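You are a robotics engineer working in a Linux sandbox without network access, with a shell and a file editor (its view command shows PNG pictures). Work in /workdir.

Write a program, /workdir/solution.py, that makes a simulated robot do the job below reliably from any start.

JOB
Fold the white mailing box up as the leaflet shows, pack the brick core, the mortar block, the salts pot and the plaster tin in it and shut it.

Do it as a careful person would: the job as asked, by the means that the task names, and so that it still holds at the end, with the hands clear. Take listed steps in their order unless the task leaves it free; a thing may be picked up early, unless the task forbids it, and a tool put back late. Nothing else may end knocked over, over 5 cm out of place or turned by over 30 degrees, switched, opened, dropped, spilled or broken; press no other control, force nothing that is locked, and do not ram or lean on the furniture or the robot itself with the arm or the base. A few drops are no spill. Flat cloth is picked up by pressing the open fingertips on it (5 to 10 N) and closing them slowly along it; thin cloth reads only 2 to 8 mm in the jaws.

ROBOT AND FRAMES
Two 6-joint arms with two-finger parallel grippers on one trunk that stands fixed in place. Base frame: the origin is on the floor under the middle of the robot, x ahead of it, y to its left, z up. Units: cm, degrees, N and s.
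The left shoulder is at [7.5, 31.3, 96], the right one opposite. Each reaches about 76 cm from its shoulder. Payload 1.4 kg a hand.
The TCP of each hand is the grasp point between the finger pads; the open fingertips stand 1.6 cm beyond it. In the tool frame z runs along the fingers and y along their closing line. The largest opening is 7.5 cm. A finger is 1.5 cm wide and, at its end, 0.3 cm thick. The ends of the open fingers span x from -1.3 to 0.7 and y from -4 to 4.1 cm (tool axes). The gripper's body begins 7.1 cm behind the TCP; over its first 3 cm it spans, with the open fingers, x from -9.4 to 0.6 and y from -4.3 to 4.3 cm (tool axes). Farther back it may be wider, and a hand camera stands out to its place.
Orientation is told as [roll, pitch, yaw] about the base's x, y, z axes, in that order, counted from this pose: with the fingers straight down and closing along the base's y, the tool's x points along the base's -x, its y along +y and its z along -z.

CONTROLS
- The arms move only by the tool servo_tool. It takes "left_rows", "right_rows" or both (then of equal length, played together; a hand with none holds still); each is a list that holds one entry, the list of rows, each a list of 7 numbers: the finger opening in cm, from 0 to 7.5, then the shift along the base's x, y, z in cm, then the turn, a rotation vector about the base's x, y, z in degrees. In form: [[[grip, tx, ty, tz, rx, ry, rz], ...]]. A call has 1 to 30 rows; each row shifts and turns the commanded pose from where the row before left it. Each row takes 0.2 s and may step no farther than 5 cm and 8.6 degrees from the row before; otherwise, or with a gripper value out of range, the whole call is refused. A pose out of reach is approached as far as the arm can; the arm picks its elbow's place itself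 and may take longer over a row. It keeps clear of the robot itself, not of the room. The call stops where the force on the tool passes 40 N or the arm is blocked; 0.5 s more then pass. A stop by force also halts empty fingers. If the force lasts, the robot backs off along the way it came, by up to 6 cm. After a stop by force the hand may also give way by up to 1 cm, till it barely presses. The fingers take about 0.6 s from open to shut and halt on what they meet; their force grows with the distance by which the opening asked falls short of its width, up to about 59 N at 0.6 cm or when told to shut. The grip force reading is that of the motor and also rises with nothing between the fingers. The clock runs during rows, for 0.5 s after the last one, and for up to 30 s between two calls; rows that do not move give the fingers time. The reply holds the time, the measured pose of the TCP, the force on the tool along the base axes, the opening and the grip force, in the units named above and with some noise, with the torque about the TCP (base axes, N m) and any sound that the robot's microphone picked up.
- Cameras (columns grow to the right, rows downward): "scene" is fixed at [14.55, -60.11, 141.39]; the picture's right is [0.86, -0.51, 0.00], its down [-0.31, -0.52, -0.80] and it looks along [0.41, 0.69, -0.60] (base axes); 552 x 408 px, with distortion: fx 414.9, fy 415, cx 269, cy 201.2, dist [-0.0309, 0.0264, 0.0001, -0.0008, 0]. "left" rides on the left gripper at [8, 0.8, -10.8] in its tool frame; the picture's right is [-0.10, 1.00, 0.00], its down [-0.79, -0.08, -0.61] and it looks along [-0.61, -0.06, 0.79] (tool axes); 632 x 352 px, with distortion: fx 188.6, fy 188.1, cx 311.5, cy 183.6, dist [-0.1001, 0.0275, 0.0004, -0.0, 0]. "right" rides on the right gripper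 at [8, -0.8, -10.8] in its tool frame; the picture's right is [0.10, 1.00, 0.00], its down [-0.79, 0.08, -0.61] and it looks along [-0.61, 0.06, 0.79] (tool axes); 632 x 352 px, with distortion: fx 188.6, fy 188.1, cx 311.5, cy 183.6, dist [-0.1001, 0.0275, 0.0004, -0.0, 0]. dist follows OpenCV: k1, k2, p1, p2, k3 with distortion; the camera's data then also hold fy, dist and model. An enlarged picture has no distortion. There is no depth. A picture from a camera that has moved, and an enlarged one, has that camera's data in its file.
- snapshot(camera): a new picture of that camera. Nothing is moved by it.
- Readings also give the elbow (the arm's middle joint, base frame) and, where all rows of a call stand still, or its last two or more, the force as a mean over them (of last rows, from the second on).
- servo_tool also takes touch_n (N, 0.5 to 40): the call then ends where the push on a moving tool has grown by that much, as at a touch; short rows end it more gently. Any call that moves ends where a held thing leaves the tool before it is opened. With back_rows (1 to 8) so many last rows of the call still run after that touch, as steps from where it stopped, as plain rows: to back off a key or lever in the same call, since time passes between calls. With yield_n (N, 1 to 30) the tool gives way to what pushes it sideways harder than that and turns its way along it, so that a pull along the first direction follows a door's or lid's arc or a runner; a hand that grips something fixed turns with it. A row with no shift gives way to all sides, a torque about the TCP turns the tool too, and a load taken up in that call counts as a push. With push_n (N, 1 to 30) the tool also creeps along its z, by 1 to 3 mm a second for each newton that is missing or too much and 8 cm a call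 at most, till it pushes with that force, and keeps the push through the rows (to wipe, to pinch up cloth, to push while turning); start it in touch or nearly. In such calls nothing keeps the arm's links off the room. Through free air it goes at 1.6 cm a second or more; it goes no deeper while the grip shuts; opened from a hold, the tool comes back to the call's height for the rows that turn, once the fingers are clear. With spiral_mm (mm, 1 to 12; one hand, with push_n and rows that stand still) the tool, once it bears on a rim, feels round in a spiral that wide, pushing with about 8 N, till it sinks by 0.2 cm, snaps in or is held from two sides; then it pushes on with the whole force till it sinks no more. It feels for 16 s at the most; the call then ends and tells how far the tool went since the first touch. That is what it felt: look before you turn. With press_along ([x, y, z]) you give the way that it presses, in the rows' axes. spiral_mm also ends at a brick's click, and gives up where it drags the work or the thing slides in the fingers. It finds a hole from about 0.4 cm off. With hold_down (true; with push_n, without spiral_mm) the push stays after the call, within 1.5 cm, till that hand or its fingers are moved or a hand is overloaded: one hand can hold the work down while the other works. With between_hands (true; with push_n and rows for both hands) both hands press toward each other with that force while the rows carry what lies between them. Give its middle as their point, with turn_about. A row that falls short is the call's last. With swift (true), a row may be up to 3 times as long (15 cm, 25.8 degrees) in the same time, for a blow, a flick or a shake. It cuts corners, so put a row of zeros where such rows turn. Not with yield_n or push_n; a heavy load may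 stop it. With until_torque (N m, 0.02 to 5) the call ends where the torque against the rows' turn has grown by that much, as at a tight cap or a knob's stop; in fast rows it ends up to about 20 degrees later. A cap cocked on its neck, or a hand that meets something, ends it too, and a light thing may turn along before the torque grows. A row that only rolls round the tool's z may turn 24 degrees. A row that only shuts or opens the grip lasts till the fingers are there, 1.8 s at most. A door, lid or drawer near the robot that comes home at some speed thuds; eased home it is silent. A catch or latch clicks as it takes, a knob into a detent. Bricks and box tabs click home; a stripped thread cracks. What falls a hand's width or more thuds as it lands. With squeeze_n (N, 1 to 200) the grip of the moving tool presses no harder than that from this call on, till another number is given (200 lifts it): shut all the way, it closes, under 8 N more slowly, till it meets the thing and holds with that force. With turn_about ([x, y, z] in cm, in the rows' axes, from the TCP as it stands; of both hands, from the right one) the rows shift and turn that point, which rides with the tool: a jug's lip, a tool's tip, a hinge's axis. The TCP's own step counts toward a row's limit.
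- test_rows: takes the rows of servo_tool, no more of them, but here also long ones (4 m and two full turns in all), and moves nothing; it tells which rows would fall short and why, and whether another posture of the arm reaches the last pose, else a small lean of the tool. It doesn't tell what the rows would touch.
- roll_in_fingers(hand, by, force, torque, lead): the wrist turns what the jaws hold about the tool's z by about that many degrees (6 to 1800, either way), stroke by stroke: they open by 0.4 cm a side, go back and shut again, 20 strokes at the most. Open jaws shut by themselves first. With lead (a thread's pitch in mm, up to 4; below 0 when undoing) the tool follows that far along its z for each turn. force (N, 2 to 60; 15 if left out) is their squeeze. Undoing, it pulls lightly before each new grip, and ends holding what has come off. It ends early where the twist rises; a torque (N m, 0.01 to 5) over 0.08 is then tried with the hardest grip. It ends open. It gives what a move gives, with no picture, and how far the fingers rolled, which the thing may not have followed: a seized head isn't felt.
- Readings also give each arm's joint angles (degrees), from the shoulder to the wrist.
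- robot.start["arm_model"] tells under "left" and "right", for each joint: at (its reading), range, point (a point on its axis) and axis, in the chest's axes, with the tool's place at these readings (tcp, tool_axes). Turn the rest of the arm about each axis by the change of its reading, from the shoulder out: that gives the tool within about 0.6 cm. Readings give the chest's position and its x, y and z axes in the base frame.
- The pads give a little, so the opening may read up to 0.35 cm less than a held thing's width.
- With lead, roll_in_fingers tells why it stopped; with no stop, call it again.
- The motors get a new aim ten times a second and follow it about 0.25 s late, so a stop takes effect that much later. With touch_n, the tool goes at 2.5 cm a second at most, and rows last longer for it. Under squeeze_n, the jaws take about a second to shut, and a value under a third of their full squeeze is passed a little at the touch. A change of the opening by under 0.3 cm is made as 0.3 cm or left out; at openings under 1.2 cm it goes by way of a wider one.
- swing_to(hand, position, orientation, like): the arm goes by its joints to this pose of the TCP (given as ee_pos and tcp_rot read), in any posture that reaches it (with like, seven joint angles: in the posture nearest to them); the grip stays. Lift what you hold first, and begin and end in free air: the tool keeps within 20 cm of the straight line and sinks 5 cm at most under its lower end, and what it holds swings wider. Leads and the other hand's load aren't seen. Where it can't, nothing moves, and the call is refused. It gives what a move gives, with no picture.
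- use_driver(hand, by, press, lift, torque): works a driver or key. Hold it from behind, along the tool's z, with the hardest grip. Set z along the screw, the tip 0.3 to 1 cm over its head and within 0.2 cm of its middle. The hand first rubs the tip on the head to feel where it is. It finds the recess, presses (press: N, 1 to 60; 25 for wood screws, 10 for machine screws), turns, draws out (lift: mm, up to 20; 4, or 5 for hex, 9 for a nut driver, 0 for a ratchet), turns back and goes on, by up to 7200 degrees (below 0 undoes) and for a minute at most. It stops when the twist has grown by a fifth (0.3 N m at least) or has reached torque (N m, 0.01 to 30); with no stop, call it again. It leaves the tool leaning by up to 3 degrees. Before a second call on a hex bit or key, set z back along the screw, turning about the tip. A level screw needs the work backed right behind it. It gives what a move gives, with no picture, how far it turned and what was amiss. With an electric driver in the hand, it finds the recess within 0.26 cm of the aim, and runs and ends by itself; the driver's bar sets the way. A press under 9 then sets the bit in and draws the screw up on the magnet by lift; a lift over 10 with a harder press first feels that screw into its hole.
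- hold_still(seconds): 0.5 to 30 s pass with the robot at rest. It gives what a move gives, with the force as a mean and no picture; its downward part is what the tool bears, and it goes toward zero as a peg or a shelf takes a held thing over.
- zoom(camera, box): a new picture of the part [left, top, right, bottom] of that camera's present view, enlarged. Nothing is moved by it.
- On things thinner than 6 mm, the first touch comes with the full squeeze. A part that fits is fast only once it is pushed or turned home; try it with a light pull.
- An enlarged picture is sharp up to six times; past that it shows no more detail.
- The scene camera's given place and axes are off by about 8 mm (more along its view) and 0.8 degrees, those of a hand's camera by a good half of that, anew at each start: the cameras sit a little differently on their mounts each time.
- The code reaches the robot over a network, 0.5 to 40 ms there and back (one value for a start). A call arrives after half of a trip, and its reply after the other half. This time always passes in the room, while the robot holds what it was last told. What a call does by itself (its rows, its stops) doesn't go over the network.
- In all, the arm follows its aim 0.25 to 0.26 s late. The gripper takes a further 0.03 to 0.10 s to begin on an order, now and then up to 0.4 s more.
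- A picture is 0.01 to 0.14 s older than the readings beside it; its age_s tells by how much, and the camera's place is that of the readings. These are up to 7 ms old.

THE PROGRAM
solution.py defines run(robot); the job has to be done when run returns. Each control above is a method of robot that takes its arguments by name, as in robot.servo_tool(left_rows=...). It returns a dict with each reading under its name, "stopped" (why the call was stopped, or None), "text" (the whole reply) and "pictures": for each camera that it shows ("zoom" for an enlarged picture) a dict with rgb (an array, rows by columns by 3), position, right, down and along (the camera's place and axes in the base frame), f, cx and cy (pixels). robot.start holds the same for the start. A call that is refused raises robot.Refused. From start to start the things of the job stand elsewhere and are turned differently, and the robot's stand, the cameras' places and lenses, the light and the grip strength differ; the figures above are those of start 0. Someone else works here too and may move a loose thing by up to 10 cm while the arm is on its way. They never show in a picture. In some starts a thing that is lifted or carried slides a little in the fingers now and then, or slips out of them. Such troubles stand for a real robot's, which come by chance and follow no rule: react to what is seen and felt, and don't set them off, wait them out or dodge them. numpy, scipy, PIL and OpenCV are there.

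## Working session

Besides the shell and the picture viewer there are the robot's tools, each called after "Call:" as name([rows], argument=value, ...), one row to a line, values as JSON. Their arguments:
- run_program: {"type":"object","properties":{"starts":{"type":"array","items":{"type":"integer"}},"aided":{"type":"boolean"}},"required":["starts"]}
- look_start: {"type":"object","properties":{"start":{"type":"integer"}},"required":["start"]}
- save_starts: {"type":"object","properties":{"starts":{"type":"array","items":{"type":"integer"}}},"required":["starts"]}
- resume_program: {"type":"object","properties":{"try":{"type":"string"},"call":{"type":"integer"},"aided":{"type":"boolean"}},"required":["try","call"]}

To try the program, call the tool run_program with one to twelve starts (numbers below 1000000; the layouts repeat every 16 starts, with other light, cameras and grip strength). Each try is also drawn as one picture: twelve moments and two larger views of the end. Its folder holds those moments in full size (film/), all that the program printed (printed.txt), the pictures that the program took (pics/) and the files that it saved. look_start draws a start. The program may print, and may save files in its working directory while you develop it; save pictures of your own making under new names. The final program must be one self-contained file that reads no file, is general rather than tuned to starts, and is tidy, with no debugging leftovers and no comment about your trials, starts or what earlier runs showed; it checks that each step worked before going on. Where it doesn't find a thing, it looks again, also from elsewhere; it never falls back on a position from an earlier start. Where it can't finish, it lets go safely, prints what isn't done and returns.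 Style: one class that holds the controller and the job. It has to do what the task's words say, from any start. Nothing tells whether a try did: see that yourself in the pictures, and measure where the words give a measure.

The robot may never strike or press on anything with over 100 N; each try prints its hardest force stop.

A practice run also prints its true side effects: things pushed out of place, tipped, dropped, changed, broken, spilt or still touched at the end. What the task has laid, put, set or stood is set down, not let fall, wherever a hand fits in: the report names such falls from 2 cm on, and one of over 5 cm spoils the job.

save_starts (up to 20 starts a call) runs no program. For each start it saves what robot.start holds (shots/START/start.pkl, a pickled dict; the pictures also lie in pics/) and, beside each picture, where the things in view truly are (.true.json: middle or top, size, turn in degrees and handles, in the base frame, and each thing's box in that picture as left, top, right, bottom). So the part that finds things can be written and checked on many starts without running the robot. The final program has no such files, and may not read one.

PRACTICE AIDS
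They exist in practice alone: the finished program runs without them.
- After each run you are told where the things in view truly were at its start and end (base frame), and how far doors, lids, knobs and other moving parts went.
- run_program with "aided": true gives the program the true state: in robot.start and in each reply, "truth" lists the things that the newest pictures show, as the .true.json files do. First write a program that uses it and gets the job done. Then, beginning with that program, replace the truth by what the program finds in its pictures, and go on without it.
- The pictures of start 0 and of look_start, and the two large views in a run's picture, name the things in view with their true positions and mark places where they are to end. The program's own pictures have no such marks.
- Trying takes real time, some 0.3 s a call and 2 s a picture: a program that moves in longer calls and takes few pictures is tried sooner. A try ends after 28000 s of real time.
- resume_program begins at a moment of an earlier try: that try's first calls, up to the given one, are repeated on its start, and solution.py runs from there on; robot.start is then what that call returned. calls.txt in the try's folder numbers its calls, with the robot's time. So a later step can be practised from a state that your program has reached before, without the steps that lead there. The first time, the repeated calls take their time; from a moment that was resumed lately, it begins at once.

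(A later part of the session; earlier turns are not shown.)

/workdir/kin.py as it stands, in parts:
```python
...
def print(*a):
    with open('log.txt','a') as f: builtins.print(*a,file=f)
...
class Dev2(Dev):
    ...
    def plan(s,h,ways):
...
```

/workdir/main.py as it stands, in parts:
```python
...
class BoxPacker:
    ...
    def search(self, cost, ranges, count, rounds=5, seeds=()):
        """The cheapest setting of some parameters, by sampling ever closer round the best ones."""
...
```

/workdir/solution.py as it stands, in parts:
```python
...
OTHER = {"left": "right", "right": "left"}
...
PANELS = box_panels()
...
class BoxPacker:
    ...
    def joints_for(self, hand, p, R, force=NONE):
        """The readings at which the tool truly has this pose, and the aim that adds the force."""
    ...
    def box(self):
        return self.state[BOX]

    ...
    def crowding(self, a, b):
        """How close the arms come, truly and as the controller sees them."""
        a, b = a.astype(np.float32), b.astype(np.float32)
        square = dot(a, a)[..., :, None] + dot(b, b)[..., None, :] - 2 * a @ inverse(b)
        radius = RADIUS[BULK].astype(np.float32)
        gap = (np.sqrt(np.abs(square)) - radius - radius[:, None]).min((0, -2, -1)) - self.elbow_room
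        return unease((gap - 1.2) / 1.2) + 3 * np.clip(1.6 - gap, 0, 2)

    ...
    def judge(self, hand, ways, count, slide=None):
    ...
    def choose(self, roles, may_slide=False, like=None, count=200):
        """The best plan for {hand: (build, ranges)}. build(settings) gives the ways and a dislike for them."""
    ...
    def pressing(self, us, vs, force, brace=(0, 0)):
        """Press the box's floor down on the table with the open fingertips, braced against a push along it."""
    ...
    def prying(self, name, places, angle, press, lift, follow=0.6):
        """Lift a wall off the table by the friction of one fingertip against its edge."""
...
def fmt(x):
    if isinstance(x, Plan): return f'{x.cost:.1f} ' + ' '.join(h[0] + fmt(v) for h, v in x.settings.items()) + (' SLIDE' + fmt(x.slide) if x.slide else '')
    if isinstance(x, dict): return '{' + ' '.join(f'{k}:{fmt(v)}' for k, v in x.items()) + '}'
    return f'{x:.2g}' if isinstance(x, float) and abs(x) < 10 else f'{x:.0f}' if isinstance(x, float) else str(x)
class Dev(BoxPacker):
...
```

```bash
cd /workdir && for s in 51 62; do awk '/^== 10 /{p=1} p' runs/066_start$s/log.txt | awk '/setback/{print; exit} 1' | grep -v "at=[^ ]*$ *$X_NONE_\|g 6\.\|g 5\.9\|g 0\.2" | cut -c1-150 | tail -32; echo; done
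```

```text
== 10 call 448 t=689 cpu=92
 c448 try roll_front
 c448 plan 7.1 r{place:0.016 slant:35 flip:0.82 lean:13} l{u:-1.9 v:4.9 heading:-115 lean:-44 effort:0.95}
 c448 else 5.4 r{place:1.6 slant:12 flip:-0.55 lean:30} l{u:-1.6 v:4.4 heading:-135 lean:-31 effort:0.91} SLIDE{x:-3.1 y:3.9 turn:22}
 c448 plan 0.7 l{u:-13 v:-4 heading:0.89 flip:-0.86}
   . c454 l z3.1 -0.1 -0.1 -0.1 F -0.1 -0.0 1.0 g 4.15 | 
   . c457 l z3.2 -0.1 0.0 0.1 F 0.3 0.0 -1.0 | 
 c466 check 911/1106  @ 42.1 5.4 -62.6
 c466 then 4.5 r{place:1.8 slant:8.8 flip:-0.25 lean:24} l{u:-1.2 v:3.4 heading:-118 lean:-36 effort:0.92}
 c470 holds 17 22
   . c477 r z6.3 -0.0 -0.2 -0.0 F 0.1 0.5 0.4 g 7.24 | front=55
   . c478 r z7.9 0.0 0.1 -0.0 F -0.0 0.9 -0.2 g 7.24 | front=71
   . c479 r z8.1 0.1 -0.6 -0.3 F -0.8 4.4 -2.7 g 7.48 | front=91 inner=13 fe+=98 top=16
   . c480 r z7.3 0.2 -0.5 -0.4 F -0.6 3.8 -1.8 g 7.48 | top=37
   . c481 r z7.5 0.1 -0.4 -0.3 F -0.6 4.0 -0.6 g 7.48 | 
   . c482 r z7.2 -0.2 0.2 0.5 F -0.6 3.1 -1.6 g 7.48 | top=48
   . c483 r z6.3 -0.3 0.8 0.6 F -0.1 0.2 -4.1 g 7.51 | top=58
   . c484 r z5.6 -0.2 0.5 0.0 F 0.7 -1.2 -4.3 g 7.51 | fe+=91 top=66
   . c485 r z4.6 -0.1 -0.5 -0.6 F 1.2 -1.7 -4.2 g 7.51 | front=78 fe+=89 top=90
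   . c486 r z4.7 -0.1 -0.4 -0.6 F 1.2 -1.3 -2.5 g 7.51 | 
   . c487 r z4.9 -0.1 -0.3 -0.5 F 1.0 -0.7 -1.3 g 7.51 | front=80 inner=9
   . c488 r z4.6 -0.1 -0.1 0.1 F 0.3 -0.5 -2.5 g 7.51 | front=84 fe+=94
   . c489 r z4.0 -0.1 0.2 0.5 F 0.1 -0.6 -4.2 g 7.51 | front=86 fe+=96 s+=91 top=93
   . c490 r z4.1 -0.2 -0.1 1.3 F -1.8 2.0 -10.0 g 5.47 | inner=13
   . c491 r z3.9 -0.2 -0.0 1.2 F -1.8 2.5 -14.3 g 5.47 | inner=16 fe+=94 top=90
   . c492 r z3.7 -0.3 -0.0 1.1 F -1.4 2.3 -17.1 g 5.47 | inner=21 fe+=92 top=88
   . c493 r z2.9 -0.3 -0.0 1.1 F -1.1 2.2 -18.3 g 5.2 | front=88 inner=52 fe-=96 s+=89 top=74
   . c494 r z-0.0 0.6 -1.4 -1.9 F 1.1 -0.7 -11.4 g 5.2 | inner=66 fe-=90 fe+=90 top=95
   . c495 r z0.2 0.7 -1.3 -1.9 F 0.4 0.3 -6.8 g 5.24 | 
   . c496 r z7.0 0.1 -0.2 -0.2 F 0.1 -0.2 0.8 g 7.51 | front=52 inner=33 top=54
 c496 setback the card didn't move as it should

== 10 call 505 t=792 cpu=137
 c505 try roll_front
 c505 plan 3.6 l{place:-1.5 slant:34 flip:0.2 lean:19} r{u:-2.1 v:4.9 heading:-58 lean:3.4 effort:0.99}
 c509 holds 19 23
   . c514 l z5.7 0.5 0.3 -0.9 F 0.7 -0.2 1.5 g 7.35 | 
   . c519 l z6.7 0.1 -0.2 0.1 F -0.3 0.7 -0.2 g 7.35 | front=54
   . c520 l z8.1 -0.1 0.3 -0.1 F 0.8 0.6 0.8 g 7.35 | front=72
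   . c521 l z8.3 0.1 -0.9 -0.3 F 0.2 3.7 -1.5 g 7.31 | front=91 inner=9 top=12 at=45.4,-3.9,136/0
   . c522 l z8.3 0.1 -0.9 -0.3 F 0.3 4.6 -0.2 g 7.31 | 
   . c523 l z8.3 0.1 -0.8 -0.4 F 0.6 5.3 1.1 g 7.31 | at=45.3,-3.9,136/0
   . c524 l z8.4 -0.2 -0.2 0.4 F -0.3 4.6 -0.5 g 7.31 | inner=13 fe-=102 fe+=102 top=30
   . c525 l z7.4 -0.3 0.0 0.4 F 0.3 3.2 -2.5 g 7.31 | top=48
   . c526 l z6.5 -0.3 0.2 0.5 F 0.3 0.7 -5.4 g 7.35 | top=58
   . c527 l z5.3 0.0 0.4 -0.7 F 2.8 -0.2 -2.9 g 7.35 | fe-=100 fe+=100 top=76
   . c528 l z5.3 0.1 0.4 -0.8 F 2.7 -0.7 -0.6 g 7.35 | 
   . c529 l z5.4 0.2 0.3 -0.5 F 1.1 -1.4 -0.8 g 7.35 | inner=11 fe-=95 fe+=97 at=45.4,-3.9,136/0
   . c530 l z5.1 0.2 -0.1 0.1 F -1.0 -1.6 -2.8 g 7.35 | front=86 top=84
   . c531 l z4.4 0.2 -0.2 0.4 F -2.3 -1.5 -5.7 g 7.35 | fe-=93 s-=91 top=93
   . c532 l z4.4 0.1 -0.4 1.1 F -5.1 -1.2 -12.0 g 5.46 | inner=18 s+=92
   . c533 l z4.1 0.0 -0.4 1.1 F -3.9 -0.9 -13.8 g 5.46 | inner=22 top=90
   . c534 l z3.8 -0.1 -0.4 0.9 F -3.4 -0.5 -15.8 g 5.46 | inner=29 fe+=95 top=87
   . c535 l z0.4 1.5 0.1 -1.8 F 0.7 -0.4 -7.2 g 5.18 | front=88 inner=45 fe-=90 fe+=91 top=92
   . c536 l z0.6 1.6 0.1 -1.9 F -1.0 -0.8 -3.2 g 5.18 | 
   . c537 l z1.2 1.0 0.3 -1.6 F -1.4 -1.0 2.7 g 5.04 | front=85 inner=52 top=76 at=45.5,-3.7,136/0
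   ## c538 stopped stopped in row 2 (left hand): the held thing left the tool; the commanded pose is now the measured one
   . c539 l z1.0 1.0 -0.1 -1.1 F -3.4 -1.0 3.8 g 4.23 | inner=93 top=46
   ## c540 stopped stopped in row 1 (left hand): the arm was blocked (hand on something outside); the commanded pose is now the measured one
 c545 setback stopped in row 1 (left hand): the arm was blocked (hand on something outside); the commanded pose is now the measured one
```

```bash
cd /workdir && cat > rollsum.py <<'EOF'
import sys,re
for r in sys.argv[1:]:
    L=open(f'runs/{r}/log.txt').read().split('\n'); on=False; st=dict(front=0,top=0,inner=0); st['fe+']=st['fe-']=90; out=[]
    for l in L:
        for k,v in re.findall(r'(front|top|inner|fe\+|fe-)=(-?\d+)',l.split('|')[-1]) if '|' in l else []: st[k]=int(v)
        if 'try roll' in l: on=True; out.append('\n  TRY')
        if l.startswith('== 11'): break
        m=re.search(r'slant:(\S+) flip:\S+ lean:(\d+)',l)
        if on and m and 'else' not in l: out.append(f'sl{m[1]} ln{m[2]}')
        m=re.match(r'   \. c\d+ \w z(\S+) (\S+) (\S+) (\S+) F (\S+) (\S+) (\S+)( g (\S+))?',l)
        if on and m and st['top']+st['inner']>70 and st['top']+st['inner']<172 and not 5.9<float(m[9] or 0)<6.15:
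            out.append(f"[z{m[1]} {float(m[7]):.0f}N {st['front']}/{st['top']}/{st['inner']} e{max(st['fe+'],st['fe-'])}]")
        if on and 'setback' in l: out.append('SETBACK')
        if len(out)>int(__import__('os').environ.get('N',26)): break
    print(r,' '.join(out))
EOF
python3 rollsum.py 066_start{49,52,55,56,57,58,63}
```

```text
066_start49 
  TRY sl4.8 ln35 [z5.2 -6N 92/60/14 e99] [z3.8 -7N 86/87/14 e93] [z3.0 -8N 86/91/24 e93] [z2.2 -5N 88/97/35 e91] [z2.2 -4N 88/97/35 e91] [z2.4 -3N 88/97/31 e91] [z2.3 -4N 88/97/31 e91] [z1.3 -3N 88/97/45 e91] [z0.8 -4N 88/97/60 e91]
066_start52 
  TRY sl4.3 ln27 [z5.4 -7N 91/63/13 e98] [z4.2 -7N 91/82/13 e98] [z3.8 -9N 91/82/19 e98] [z2.6 -7N 91/98/27 e92] [z2.6 -5N 91/98/27 e92] [z2.9 -5N 91/98/25 e92] [z2.4 -5N 91/98/29 e92] [z1.0 -4N 91/98/48 e92] [z0.2 -3N 91/98/59 e90] [z0.2 -1N 91/98/59 e90] [z0.2 -0N 91/98/59 e90]
066_start55 
  TRY sl-12 ln28 [z5.7 -5N 90/60/12 e94] [z5.3 -5N 90/68/12 e92] [z4.0 -7N 82/92/12 e90] [z3.7 -10N 82/87/24 e90] [z1.5 -4N 89/97/51 e90] [z1.9 0N 89/97/44 e90] [z2.4 1N 89/92/38 e90] [z3.0 -3N 87/88/38 e90] [z2.4 -4N 87/88/43 e90] [z1.3 -4N 89/97/50 e90] [z0.6 -3N 89/97/62 e90]
066_start56 
  TRY sl1.9 ln27 [z5.4 -7N 91/63/12 e97] [z3.5 -6N 89/96/12 e92] [z3.6 -3N 89/96/12 e92] [z3.7 -2N 89/96/10 e92] [z3.7 -4N 89/96/10 e92] [z3.7 -7N 89/98/14 e90] [z3.3 -9N 89/98/23 e90] [z2.2 -7N 89/98/36 e90] [z1.7 -5N 89/98/39 e90] [z0.6 -2N 89/98/45 e90] [z0.7 -2N 89/98/45 e90] [z0.7 -0N 89/98/45 e90] [z0.5 -0N 89/98/62 e90] [z0.6 -1N 89/98/60 e90]
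066_start57 
  TRY sl-12 ln14 sl-2.4 ln29 [z5.6 -5N 90/58/13 e94] [z5.1 -5N 90/66/13 e94] [z4.2 -6N 90/71/23 e94] [z3.1 -6N 90/87/29 e94] [z2.3 -3N 90/98/29 e90] [z2.0 -4N 90/98/29 e90] [z1.4 -4N 90/98/42 e90] [z0.4 -3N 90/98/61 e90] [z0.4 -3N 90/98/61 e90] [z0.4 -2N 90/98/61 e90]
066_start58 
  TRY sl35 ln17 sl35 ln24 [z6.0 -4N 91/61/13 e111] [z5.8 -5N 91/63/13 e111] [z5.0 -7N 91/63/30 e108] [z3.5 -7N 91/58/57 e101] [z2.3 -3N 89/72/59 e94] [z2.6 -0N 87/72/59 e92] [z3.6 -1N 87/69/53 e92] [z3.2 -5N 87/72/56 e92] [z2.7 -4N 87/74/56 e92] [z0.9 -1N 87/85/59 e90] [z0.9 1N 87/85/59 e90] [z1.0 2N 87/85/59 e90] [z1.3 1N 89/91/67 e90]
066_start63 
  TRY sl-24 ln20 [z6.4 -5N 90/58/13 e93] [z5.9 -5N 90/64/13 e93] [z4.5 -6N 90/86/13 e93] [z3.8 -6N 88/97/13 e93] [z3.1 -6N 88/97/24 e91] [z2.3 -4N 88/97/34 e91] [z1.6 -3N 88/97/46 e91] [z0.8 -3N 88/97/60 e91]
```

```bash
cd /workdir && for s in 52 63; do awk '/^== 19 /{p=1} p' runs/066_start$s/log.txt | awk '/setback/{print; exit} /check/{print; exit} 1' | cut -c1-150 | grep -v '| $' | tail -22; grep "check.*flap=" runs/066_start$s/log.txt | head -5; echo; done; for s in 49 55 56 57 58; do grep "check.*flap=" runs/066_start$s/log.txt | tail -2 | head -1; grep -A1 "try shut" runs/066_start$s/log.txt | tail -1 | cut -c1-120; done
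```

```text
   . c817 l z14.9 0.0 0.1 -0.2 F -0.4 -0.6 0.3 | lid=6
   . c818 l z15.7 0.1 0.0 -0.0 F 0.1 -1.6 0.0 | back=85
   . c819 l z14.0 0.0 0.1 -0.0 F -0.0 -2.0 -0.7 | back=90 lid=10 at=49.2,-7.7,13/0
   . c820 l z11.9 0.1 0.3 -0.0 F -0.1 -3.0 -1.7 | lid=23 be+=90
   . c821 l z10.6 0.1 -1.0 0.9 F -0.1 -0.9 -2.3 | lid=40
   . c822 l z9.4 0.1 -0.2 -0.1 F -0.4 -0.3 -3.0 | lid=42
   . c823 l z8.1 0.0 0.3 -0.3 F -0.6 -0.1 -3.0 | be-=90 lid=56
   . c826 l z6.5 -0.1 -0.4 -0.0 F 0.1 -0.0 -1.7 g 6.21 | at=49.2,-7.9,13/0
   . c832 l z6.6 -0.1 -0.4 0.0 F 0.3 -0.4 -1.8 g 6.21 | flap=70
   . c833 l z6.6 -0.0 -0.4 0.0 F 0.4 -0.1 -1.8 g 6.21 | flap=84
   . c834 l z6.5 -0.0 -0.2 -0.1 F 0.4 -0.1 -1.7 g 6.21 | back=88 lid=61 flap=102
   . c835 l z6.5 -0.0 -0.2 -0.1 F 0.4 -0.1 -1.3 g 6.21 | flap=112
   . c836 l z5.9 -0.1 0.0 0.0 F 0.6 -1.2 -3.4 g 6.53 | back=85 lid=70 flap=109
   . c837 l z5.5 0.0 0.0 0.3 F 0.6 -1.4 -4.7 g 6.53 | lid=74 flap=103 w+=92 at=49.2,-7.8,13/0
   . c838 l z5.5 0.1 -0.1 0.6 F 0.8 -2.4 -8.5 g 6.53 | back=87 lid=72 flap=55 at=49.2,-7.9,13/0
   . c839 l z5.4 0.1 -0.2 0.6 F 0.6 -2.1 -9.9 g 6.53 | flap=51
   . c840 l z5.4 0.1 -0.2 0.7 F 0.5 -2.1 -11.5 g 6.53 | flap=48
   . c841 l z3.7 0.1 -0.2 -0.4 F -0.3 0.7 -12.3 g 6.56 | lid=91 flap=-4
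   . c842 l z3.7 0.1 -0.2 -0.4 F -0.3 0.7 -10.3 g 6.56 | flap=0
   . c846 l | lid=82 flap=18
   . c847 r | back=54 lid=55
 c850 check 476/664 lid=55 back=54 flap=19 @ 49.2 -7.5 13.1
 c634 check 581/910 w+=93 back=29 lid=0 flap=0 @ 42.1 0.6 23.7
 c680 check 456/826 w-=92 back=29 lid=0 flap=-1 @ 49.0 -6.5 12.2
 c703 check 902/1133 flap=65 back=29 lid=0 @ 49.1 -7.1 12.7
 c850 check 476/664 lid=55 back=54 flap=19 @ 49.2 -7.5 13.1

   . c769 l z12.5 0.1 -0.1 0.6 F -0.3 -1.4 0.2 | lid=24
   . c771 l z11.3 -0.0 0.1 -0.4 F -0.7 -0.2 -1.8 | lid=26
   . c772 l z9.9 -0.0 -0.2 0.3 F -0.3 -0.6 -2.2 | lid=39
   . c773 l z8.5 -0.0 -0.4 0.0 F -0.2 -0.0 -2.3 | lid=57
   . c774 l z6.6 -0.5 -0.1 0.0 F -0.0 1.0 0.3 g 6.21 | lid=55 at=47.3,-13.7,10/0
   . c780 l z6.7 -0.5 -0.1 0.0 F 0.0 0.9 0.4 g 6.19 | flap=73
   . c781 l z6.7 -0.4 0.0 0.1 F 0.5 0.3 -0.3 g 6.19 | flap=88
   . c782 l z6.7 -0.3 0.1 -0.0 F 0.7 0.2 -0.6 g 6.19 | flap=104
   . c783 l z6.6 -0.3 0.1 -0.0 F 0.8 0.1 -0.1 g 6.19 | back=88 lid=58 flap=111
   . c785 l z5.9 -0.3 0.0 0.1 F 1.0 0.2 -0.8 g 6.5 | lid=67 flap=107
   . c786 l z6.0 -0.2 0.1 0.1 F 1.1 -0.2 -1.4 g 6.5 | at=47.4,-13.7,10/0
   . c787 l z6.0 -0.2 0.0 0.1 F 1.1 -0.2 -1.7 g 6.5 | lid=65
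   . c788 l z5.7 0.0 -0.2 0.6 F 1.0 -0.1 -3.4 g 6.52 | lid=67 flap=105 at=47.6,-13.7,11/0
   . c789 l z5.5 0.1 -0.1 0.4 F 0.6 0.1 -4.9 g 6.52 | lid=71 flap=102
   . c790 l z5.1 0.0 -0.3 0.4 F 0.4 0.7 -7.0 g 6.52 | lid=77 flap=40 at=47.7,-13.8,11/0
   . c791 l z5.2 0.1 -0.2 0.5 F 0.4 0.2 -8.0 g 6.52 | back=86 flap=34 be+=91
   . c792 l z5.1 0.1 -0.2 0.5 F 0.3 0.2 -8.9 g 6.53 | be+=89
   . c793 l z3.8 0.2 -0.4 -0.1 F -0.6 2.7 -9.8 g 6.55 | lid=89 flap=-30
   . c794 l z3.7 0.1 -0.3 0.0 F -0.6 2.9 -10.9 g 6.55 | back=88 lid=92 flap=-21
   . c797 l | lid=85 flap=2 at=47.6,-13.8,11/0
   . c798 r | back=55 lid=55
 c801 check 504/735 lid=56 back=54 flap=3 @ 48.1 -13.4 11.0
 c586 check 777/1122 w+=91 back=29 lid=-0 flap=-1 @ 45.8 -10.1 26.3
 c630 check 705/993 w-=90 back=30 lid=-0 flap=-2 @ 47.6 -12.2 10.1
 c657 check 826/1009 flap=65 back=30 lid=-0 @ 47.7 -13.1 10.4
 c801 check 504/735 lid=56 back=54 flap=3 @ 48.1 -13.4 11.0

 c650 check 893/1214 flap=68 back=29 lid=-0 @ 43.6 -17.5 0.3
 c731 plan 3.0 l{place:-0.63 slant:9.5 flip:0.41 lean:46} r{place:-0.55 aim:45 slant:-1.3 flip:-0.7}
 c671 check 930/1137 flap=66 back=30 lid=2 @ 46.5 -10.5 7.6
 c753 plan 2.9 l{place:0.71 slant:3.2 flip:0.85 lean:48} r{place:-0.24 aim:44 slant:-9.4 flip:-0.94}
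 c687 check 880/1230 flap=66 back=32 lid=-0 @ 45.6 -13.8 5.0
 c771 plan 3.1 l{place:-0.29 slant:7.4 flip:0.32 lean:49} r{place:-0.92 aim:48 slant:-14 flip:-0.81}
 c672 check 680/1051 flap=66 back=32 lid=-0 @ 47.9 -8.9 10.5
 c778 plan 3.0 l{place:-1 slant:1.9 flip:1 lean:48} r{place:-0.82 aim:42 slant:-12 flip:-0.041}
 c768 check 712/1060 flap=65 back=30 lid=-0 @ 55.5 10.7 151.6
 c872 plan 1.7 r{place:-3.8 slant:0.73 flip:-0.43 lean:47} l{place:0.29 aim:44 slant:12 flip:0.4}
```

```bash
cd /workdir && grep -E "\. c83[2-8] " runs/066_start52/log.txt | grep " r " | cut -c1-110; echo; grep -E "\. c7(8[2-9]|90) " runs/066_start63/log.txt | grep " r " | cut -c1-110; echo; awk '/^== 19 /{p=1} p' runs/066_start56/log.txt | tail -22 | cut -c1-110; sed -n 1,12p sec.py | cut -c1-200; python3 sec.py 066_start52 u -14 12 -1 16 835 836 837 838
```

```text
   . c832 r z10.9 -0.0 -0.3 -0.1 F 0.8 1.2 -0.9 | 
   . c833 r z10.3 -0.1 -0.1 0.0 F 0.7 2.4 -0.1 | 
   . c834 r z9.6 -0.2 0.3 -0.2 F 0.0 2.1 0.6 | 
   . c835 r z9.6 0.2 0.1 0.4 F -0.2 2.9 0.4 | 
   . c836 r z6.8 -0.3 0.2 -0.3 F 0.7 2.8 -0.4 | 
   . c837 r z5.3 -0.3 0.2 0.1 F 1.5 2.2 0.5 | 
   . c838 r z7.6 -0.2 -0.6 -0.6 F 1.6 1.2 -0.2 | 

   . c782 r z10.1 -0.1 0.4 0.3 F -0.3 2.0 0.3 | 
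   . c783 r z9.8 0.1 0.1 0.6 F 0.6 3.5 -2.0 | 
   . c784 r z9.1 -0.1 0.0 -0.1 F -0.3 2.4 -1.0 | 
   . c785 r z6.6 -0.4 0.2 -0.5 F 0.3 2.0 -0.0 | 
   . c786 r z6.7 -0.4 0.1 -0.5 F 0.7 2.5 0.6 | 
   . c787 r z6.8 -0.4 0.1 -0.4 F 1.0 2.5 1.4 | 
   . c788 r z6.0 -0.2 0.1 0.6 F 1.5 2.8 0.4 | 
   . c789 r z5.4 -0.1 0.0 0.1 F 1.0 2.6 -1.2 | 
   . c790 r z7.3 -0.1 -1.0 -0.9 F 0.9 1.8 0.2 | 

   . c805 r z10.1 0.1 0.1 -0.1 F -0.1 1.2 -0.1 | 
   . c806 l z6.5 -0.2 -0.1 -0.2 F 0.3 0.1 -1.0 g 6.21 | back=88 lid=63 flap=99
   . c806 r z9.7 0.1 0.1 -0.1 F -0.4 2.0 0.1 | 
   . c807 l z6.5 -0.2 0.0 -0.2 F 0.5 -0.2 -0.5 g 6.18 | lid=65 flap=112
   . c807 r z9.2 -0.1 0.0 0.0 F 0.0 3.2 -0.6 | 
   . c808 l z6.0 -0.2 0.2 0.1 F 0.7 -1.1 -2.5 g 6.51 | back=85 be-=90 lid=71
   . c808 r z7.1 -0.1 0.3 -0.1 F 0.2 2.2 0.3 | 
   . c809 l z5.3 -0.1 0.0 0.0 F 0.6 -0.3 -2.4 g 6.51 | lid=79 flap=108
   . c809 r z5.2 -0.2 0.2 -0.0 F 0.4 1.9 -0.2 | 
   . c810 l z4.9 -0.0 -0.1 -0.1 F 0.7 -0.1 -3.9 g 6.51 | back=87 w-=92 lid=83 flap=93
   . c810 r z8.1 0.2 -0.2 -0.0 F 0.6 0.4 -0.9 | 
   . c811 l z3.8 0.0 -0.0 -0.6 F 0.4 0.9 -5.0 g 6.51 | lid=95 flap=85
   . c811 r z8.0 0.0 -0.0 -0.2 F -0.4 -0.4 0.5 | 
   . c812 l z3.9 -0.1 -0.1 -0.7 F 0.2 1.3 -2.5 g 6.51 | 
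   . c812 r z8.2 0.1 -0.1 -0.0 F 0.2 0.1 0.2 | 
   . c813 l z4.0 -0.1 -0.0 -0.7 F 0.0 1.4 -1.1 g 6.51 | 
   . c813 r z8.2 0.1 -0.1 -0.0 F 0.0 0.2 0.2 | 
   . c814 l z4.0 -0.0 0.1 -0.3 F 0.2 1.3 -2.7 g 6.51 | 
   . c814 r z8.2 -0.1 0.0 0.0 F 0.4 0.3 -0.1 | 
 c820 check 867/1050 lid=95 back=88 flap=85 @ 45.8 -13.9 4.4
== 20 call 820 t=1390 cpu=263
== end call 822 t=1396 cpu=263 back=88 front=90 inner=92 be-=90 fe-=90 w-=92 s-=91 lid=95 flap=85 be+=90 fe+=9
"""sec.py run view(u|v|z) a0 a1 b0 b1 calls... : wireframe sections from rec.pkl -> /tmp/sec.png"""
import sys,pickle,numpy as np,cv2
import main as M
run,view=sys.argv[1:3]; a0,a1,b0,b1=map(float,sys.argv[3:7]); calls=[]
for c in sys.argv[7:]:
    if '-' in c: x,y,*st=map(int,c.split('-')); calls+=list(range(x,y+1,*st))
    else: calls.append(int(c))
recs={}
with open(f'runs/{run}/rec.pkl','rb') as f:
    try:
        while 1: r=pickle.load(f); recs[r['call']]=r
    except EOFError: pass
```

View /tmp/sec.png

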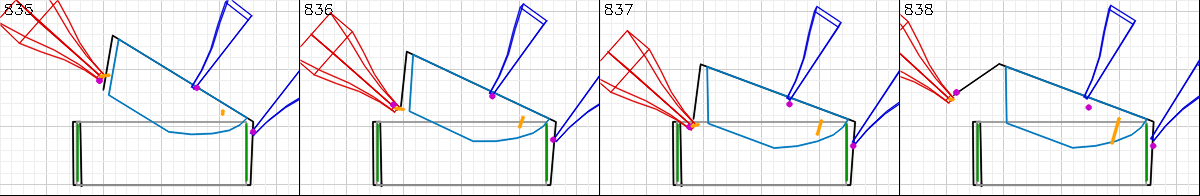

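```bash
cd /workdir && cat plan.py 2>/dev/null | head -30; cat > off.py <<'EOF'
"""offline helpers: load a pickled job state"""
import os; os.environ['OMP_NUM_THREADS']=os.environ['OPENBLAS_NUM_THREADS']='1'
import sys,pickle,importlib.util,numpy as np
sp=importlib.util.spec_from_file_location('sol','/workdir/solution.py'); S=importlib.util.module_from_spec(sp); sys.modules['sol']=S; sp.loader.exec_module(S)
class R: calls=0
def load(name):
    calls,D,first,start=pickle.load(open(f'/workdir/runs/{name}.pkl','rb'))
    j=S.Dev.__new__(S.Dev); j.__dict__.update(D); j.robot=R(); j.robot.start=start; j.shunned=[]; j.tried=[]; return j
def why(j,plan):
    balls=[]
    for h,(b,_) in plan.roles.items():
        ways,dis=b(plan.settings[h]); c=[float(j.judge(h,[w],1)[0][0]) for w in ways]
        qs=np.array([j.joints_for(h,w.p,w.R,w.force)[1] for w in ways]); play=np.minimum(qs-S.LOWEST,S.HIGHEST-qs).min(0)
        print('  ',h,'dislike %.1f'%float(dis),'strain',np.round(c,1),'play',np.round(play)); balls.append(j.judge(h,ways,1)[1])
    if len(balls)==2: print('   crowd',np.round(j.crowding(balls[0],balls[1][:,:,-1:])[0],1))
EOF
cat > /tmp/t.py <<'EOF'
from off import *
j=load('066_start54/state1'); print(j.box[:6])
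for side in ('side-','side+'):
    s=S.PANELS[side].outward[0]; us=sorted((s,-5.5*s))
    for cnt in (200,800):
      for h in S.HANDS:
        p=j.choose({h:j.prying(side,(-4,4),50,9.3,4.5),S.OTHER[h]:j.pressing(us,(-3.5,3.5),25,(2.5*s,0))},count=cnt); print(side,cnt,S.fmt(p))
        if cnt>200: why(j,p)
EOF
PYTHONPATH=. python3 /tmp/t.py
```

```text
# offline: load a saved state and evaluate an expression with the planner
import sys,os,pickle,numpy as np,importlib.util,time
sp=importlib.util.spec_from_file_location('sol','/workdir/solution.py'); S=importlib.util.module_from_spec(sp); sys.modules['sol']=S; sp.loader.exec_module(S)
from sol import *
def load(src):
    c,D,f=pickle.load(open(f'/workdir/runs/{src}.pkl','rb')); s=S.Dev.__new__(S.Dev); s.__dict__.update(D); return s
def show(s,roles,count=250):
    t=time.time(); c,st=s.choose(roles,count)
    print('%.1f'%c,{h:{k:round(float(v),1) for k,v in st[h].items()} for h in st},'%.0fs'%(time.time()-t)); return st
def detail(s,h,work,st):
    ways=work[0](st[h])[0]
    for w in ways:
        q,aim=s.joints_for(h,w.p,w.R,w.force); print('  ',np.round(q).astype(int),'%.1f'%s.judge(h,[w],1)[0][0])Traceback (most recent call last):
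  File "/tmp/t.py", line 1, in <module>
    from off import *
  File "/workdir/off.py", line 4, in <module>
    sp=importlib.util.spec_from_file_location('sol','/workdir/solution.py'); S=importlib.util.module_from_spec(sp); sys.modules['sol']=S; sp.loader.exec_module(S)
                                                                                                                                          ~~~~~~~~~~~~~~~~~~~~~^^^
  File "/workdir/solution.py", line 14, in <module>
    import cv2
ModuleNotFoundError: No module named 'cv2'
```

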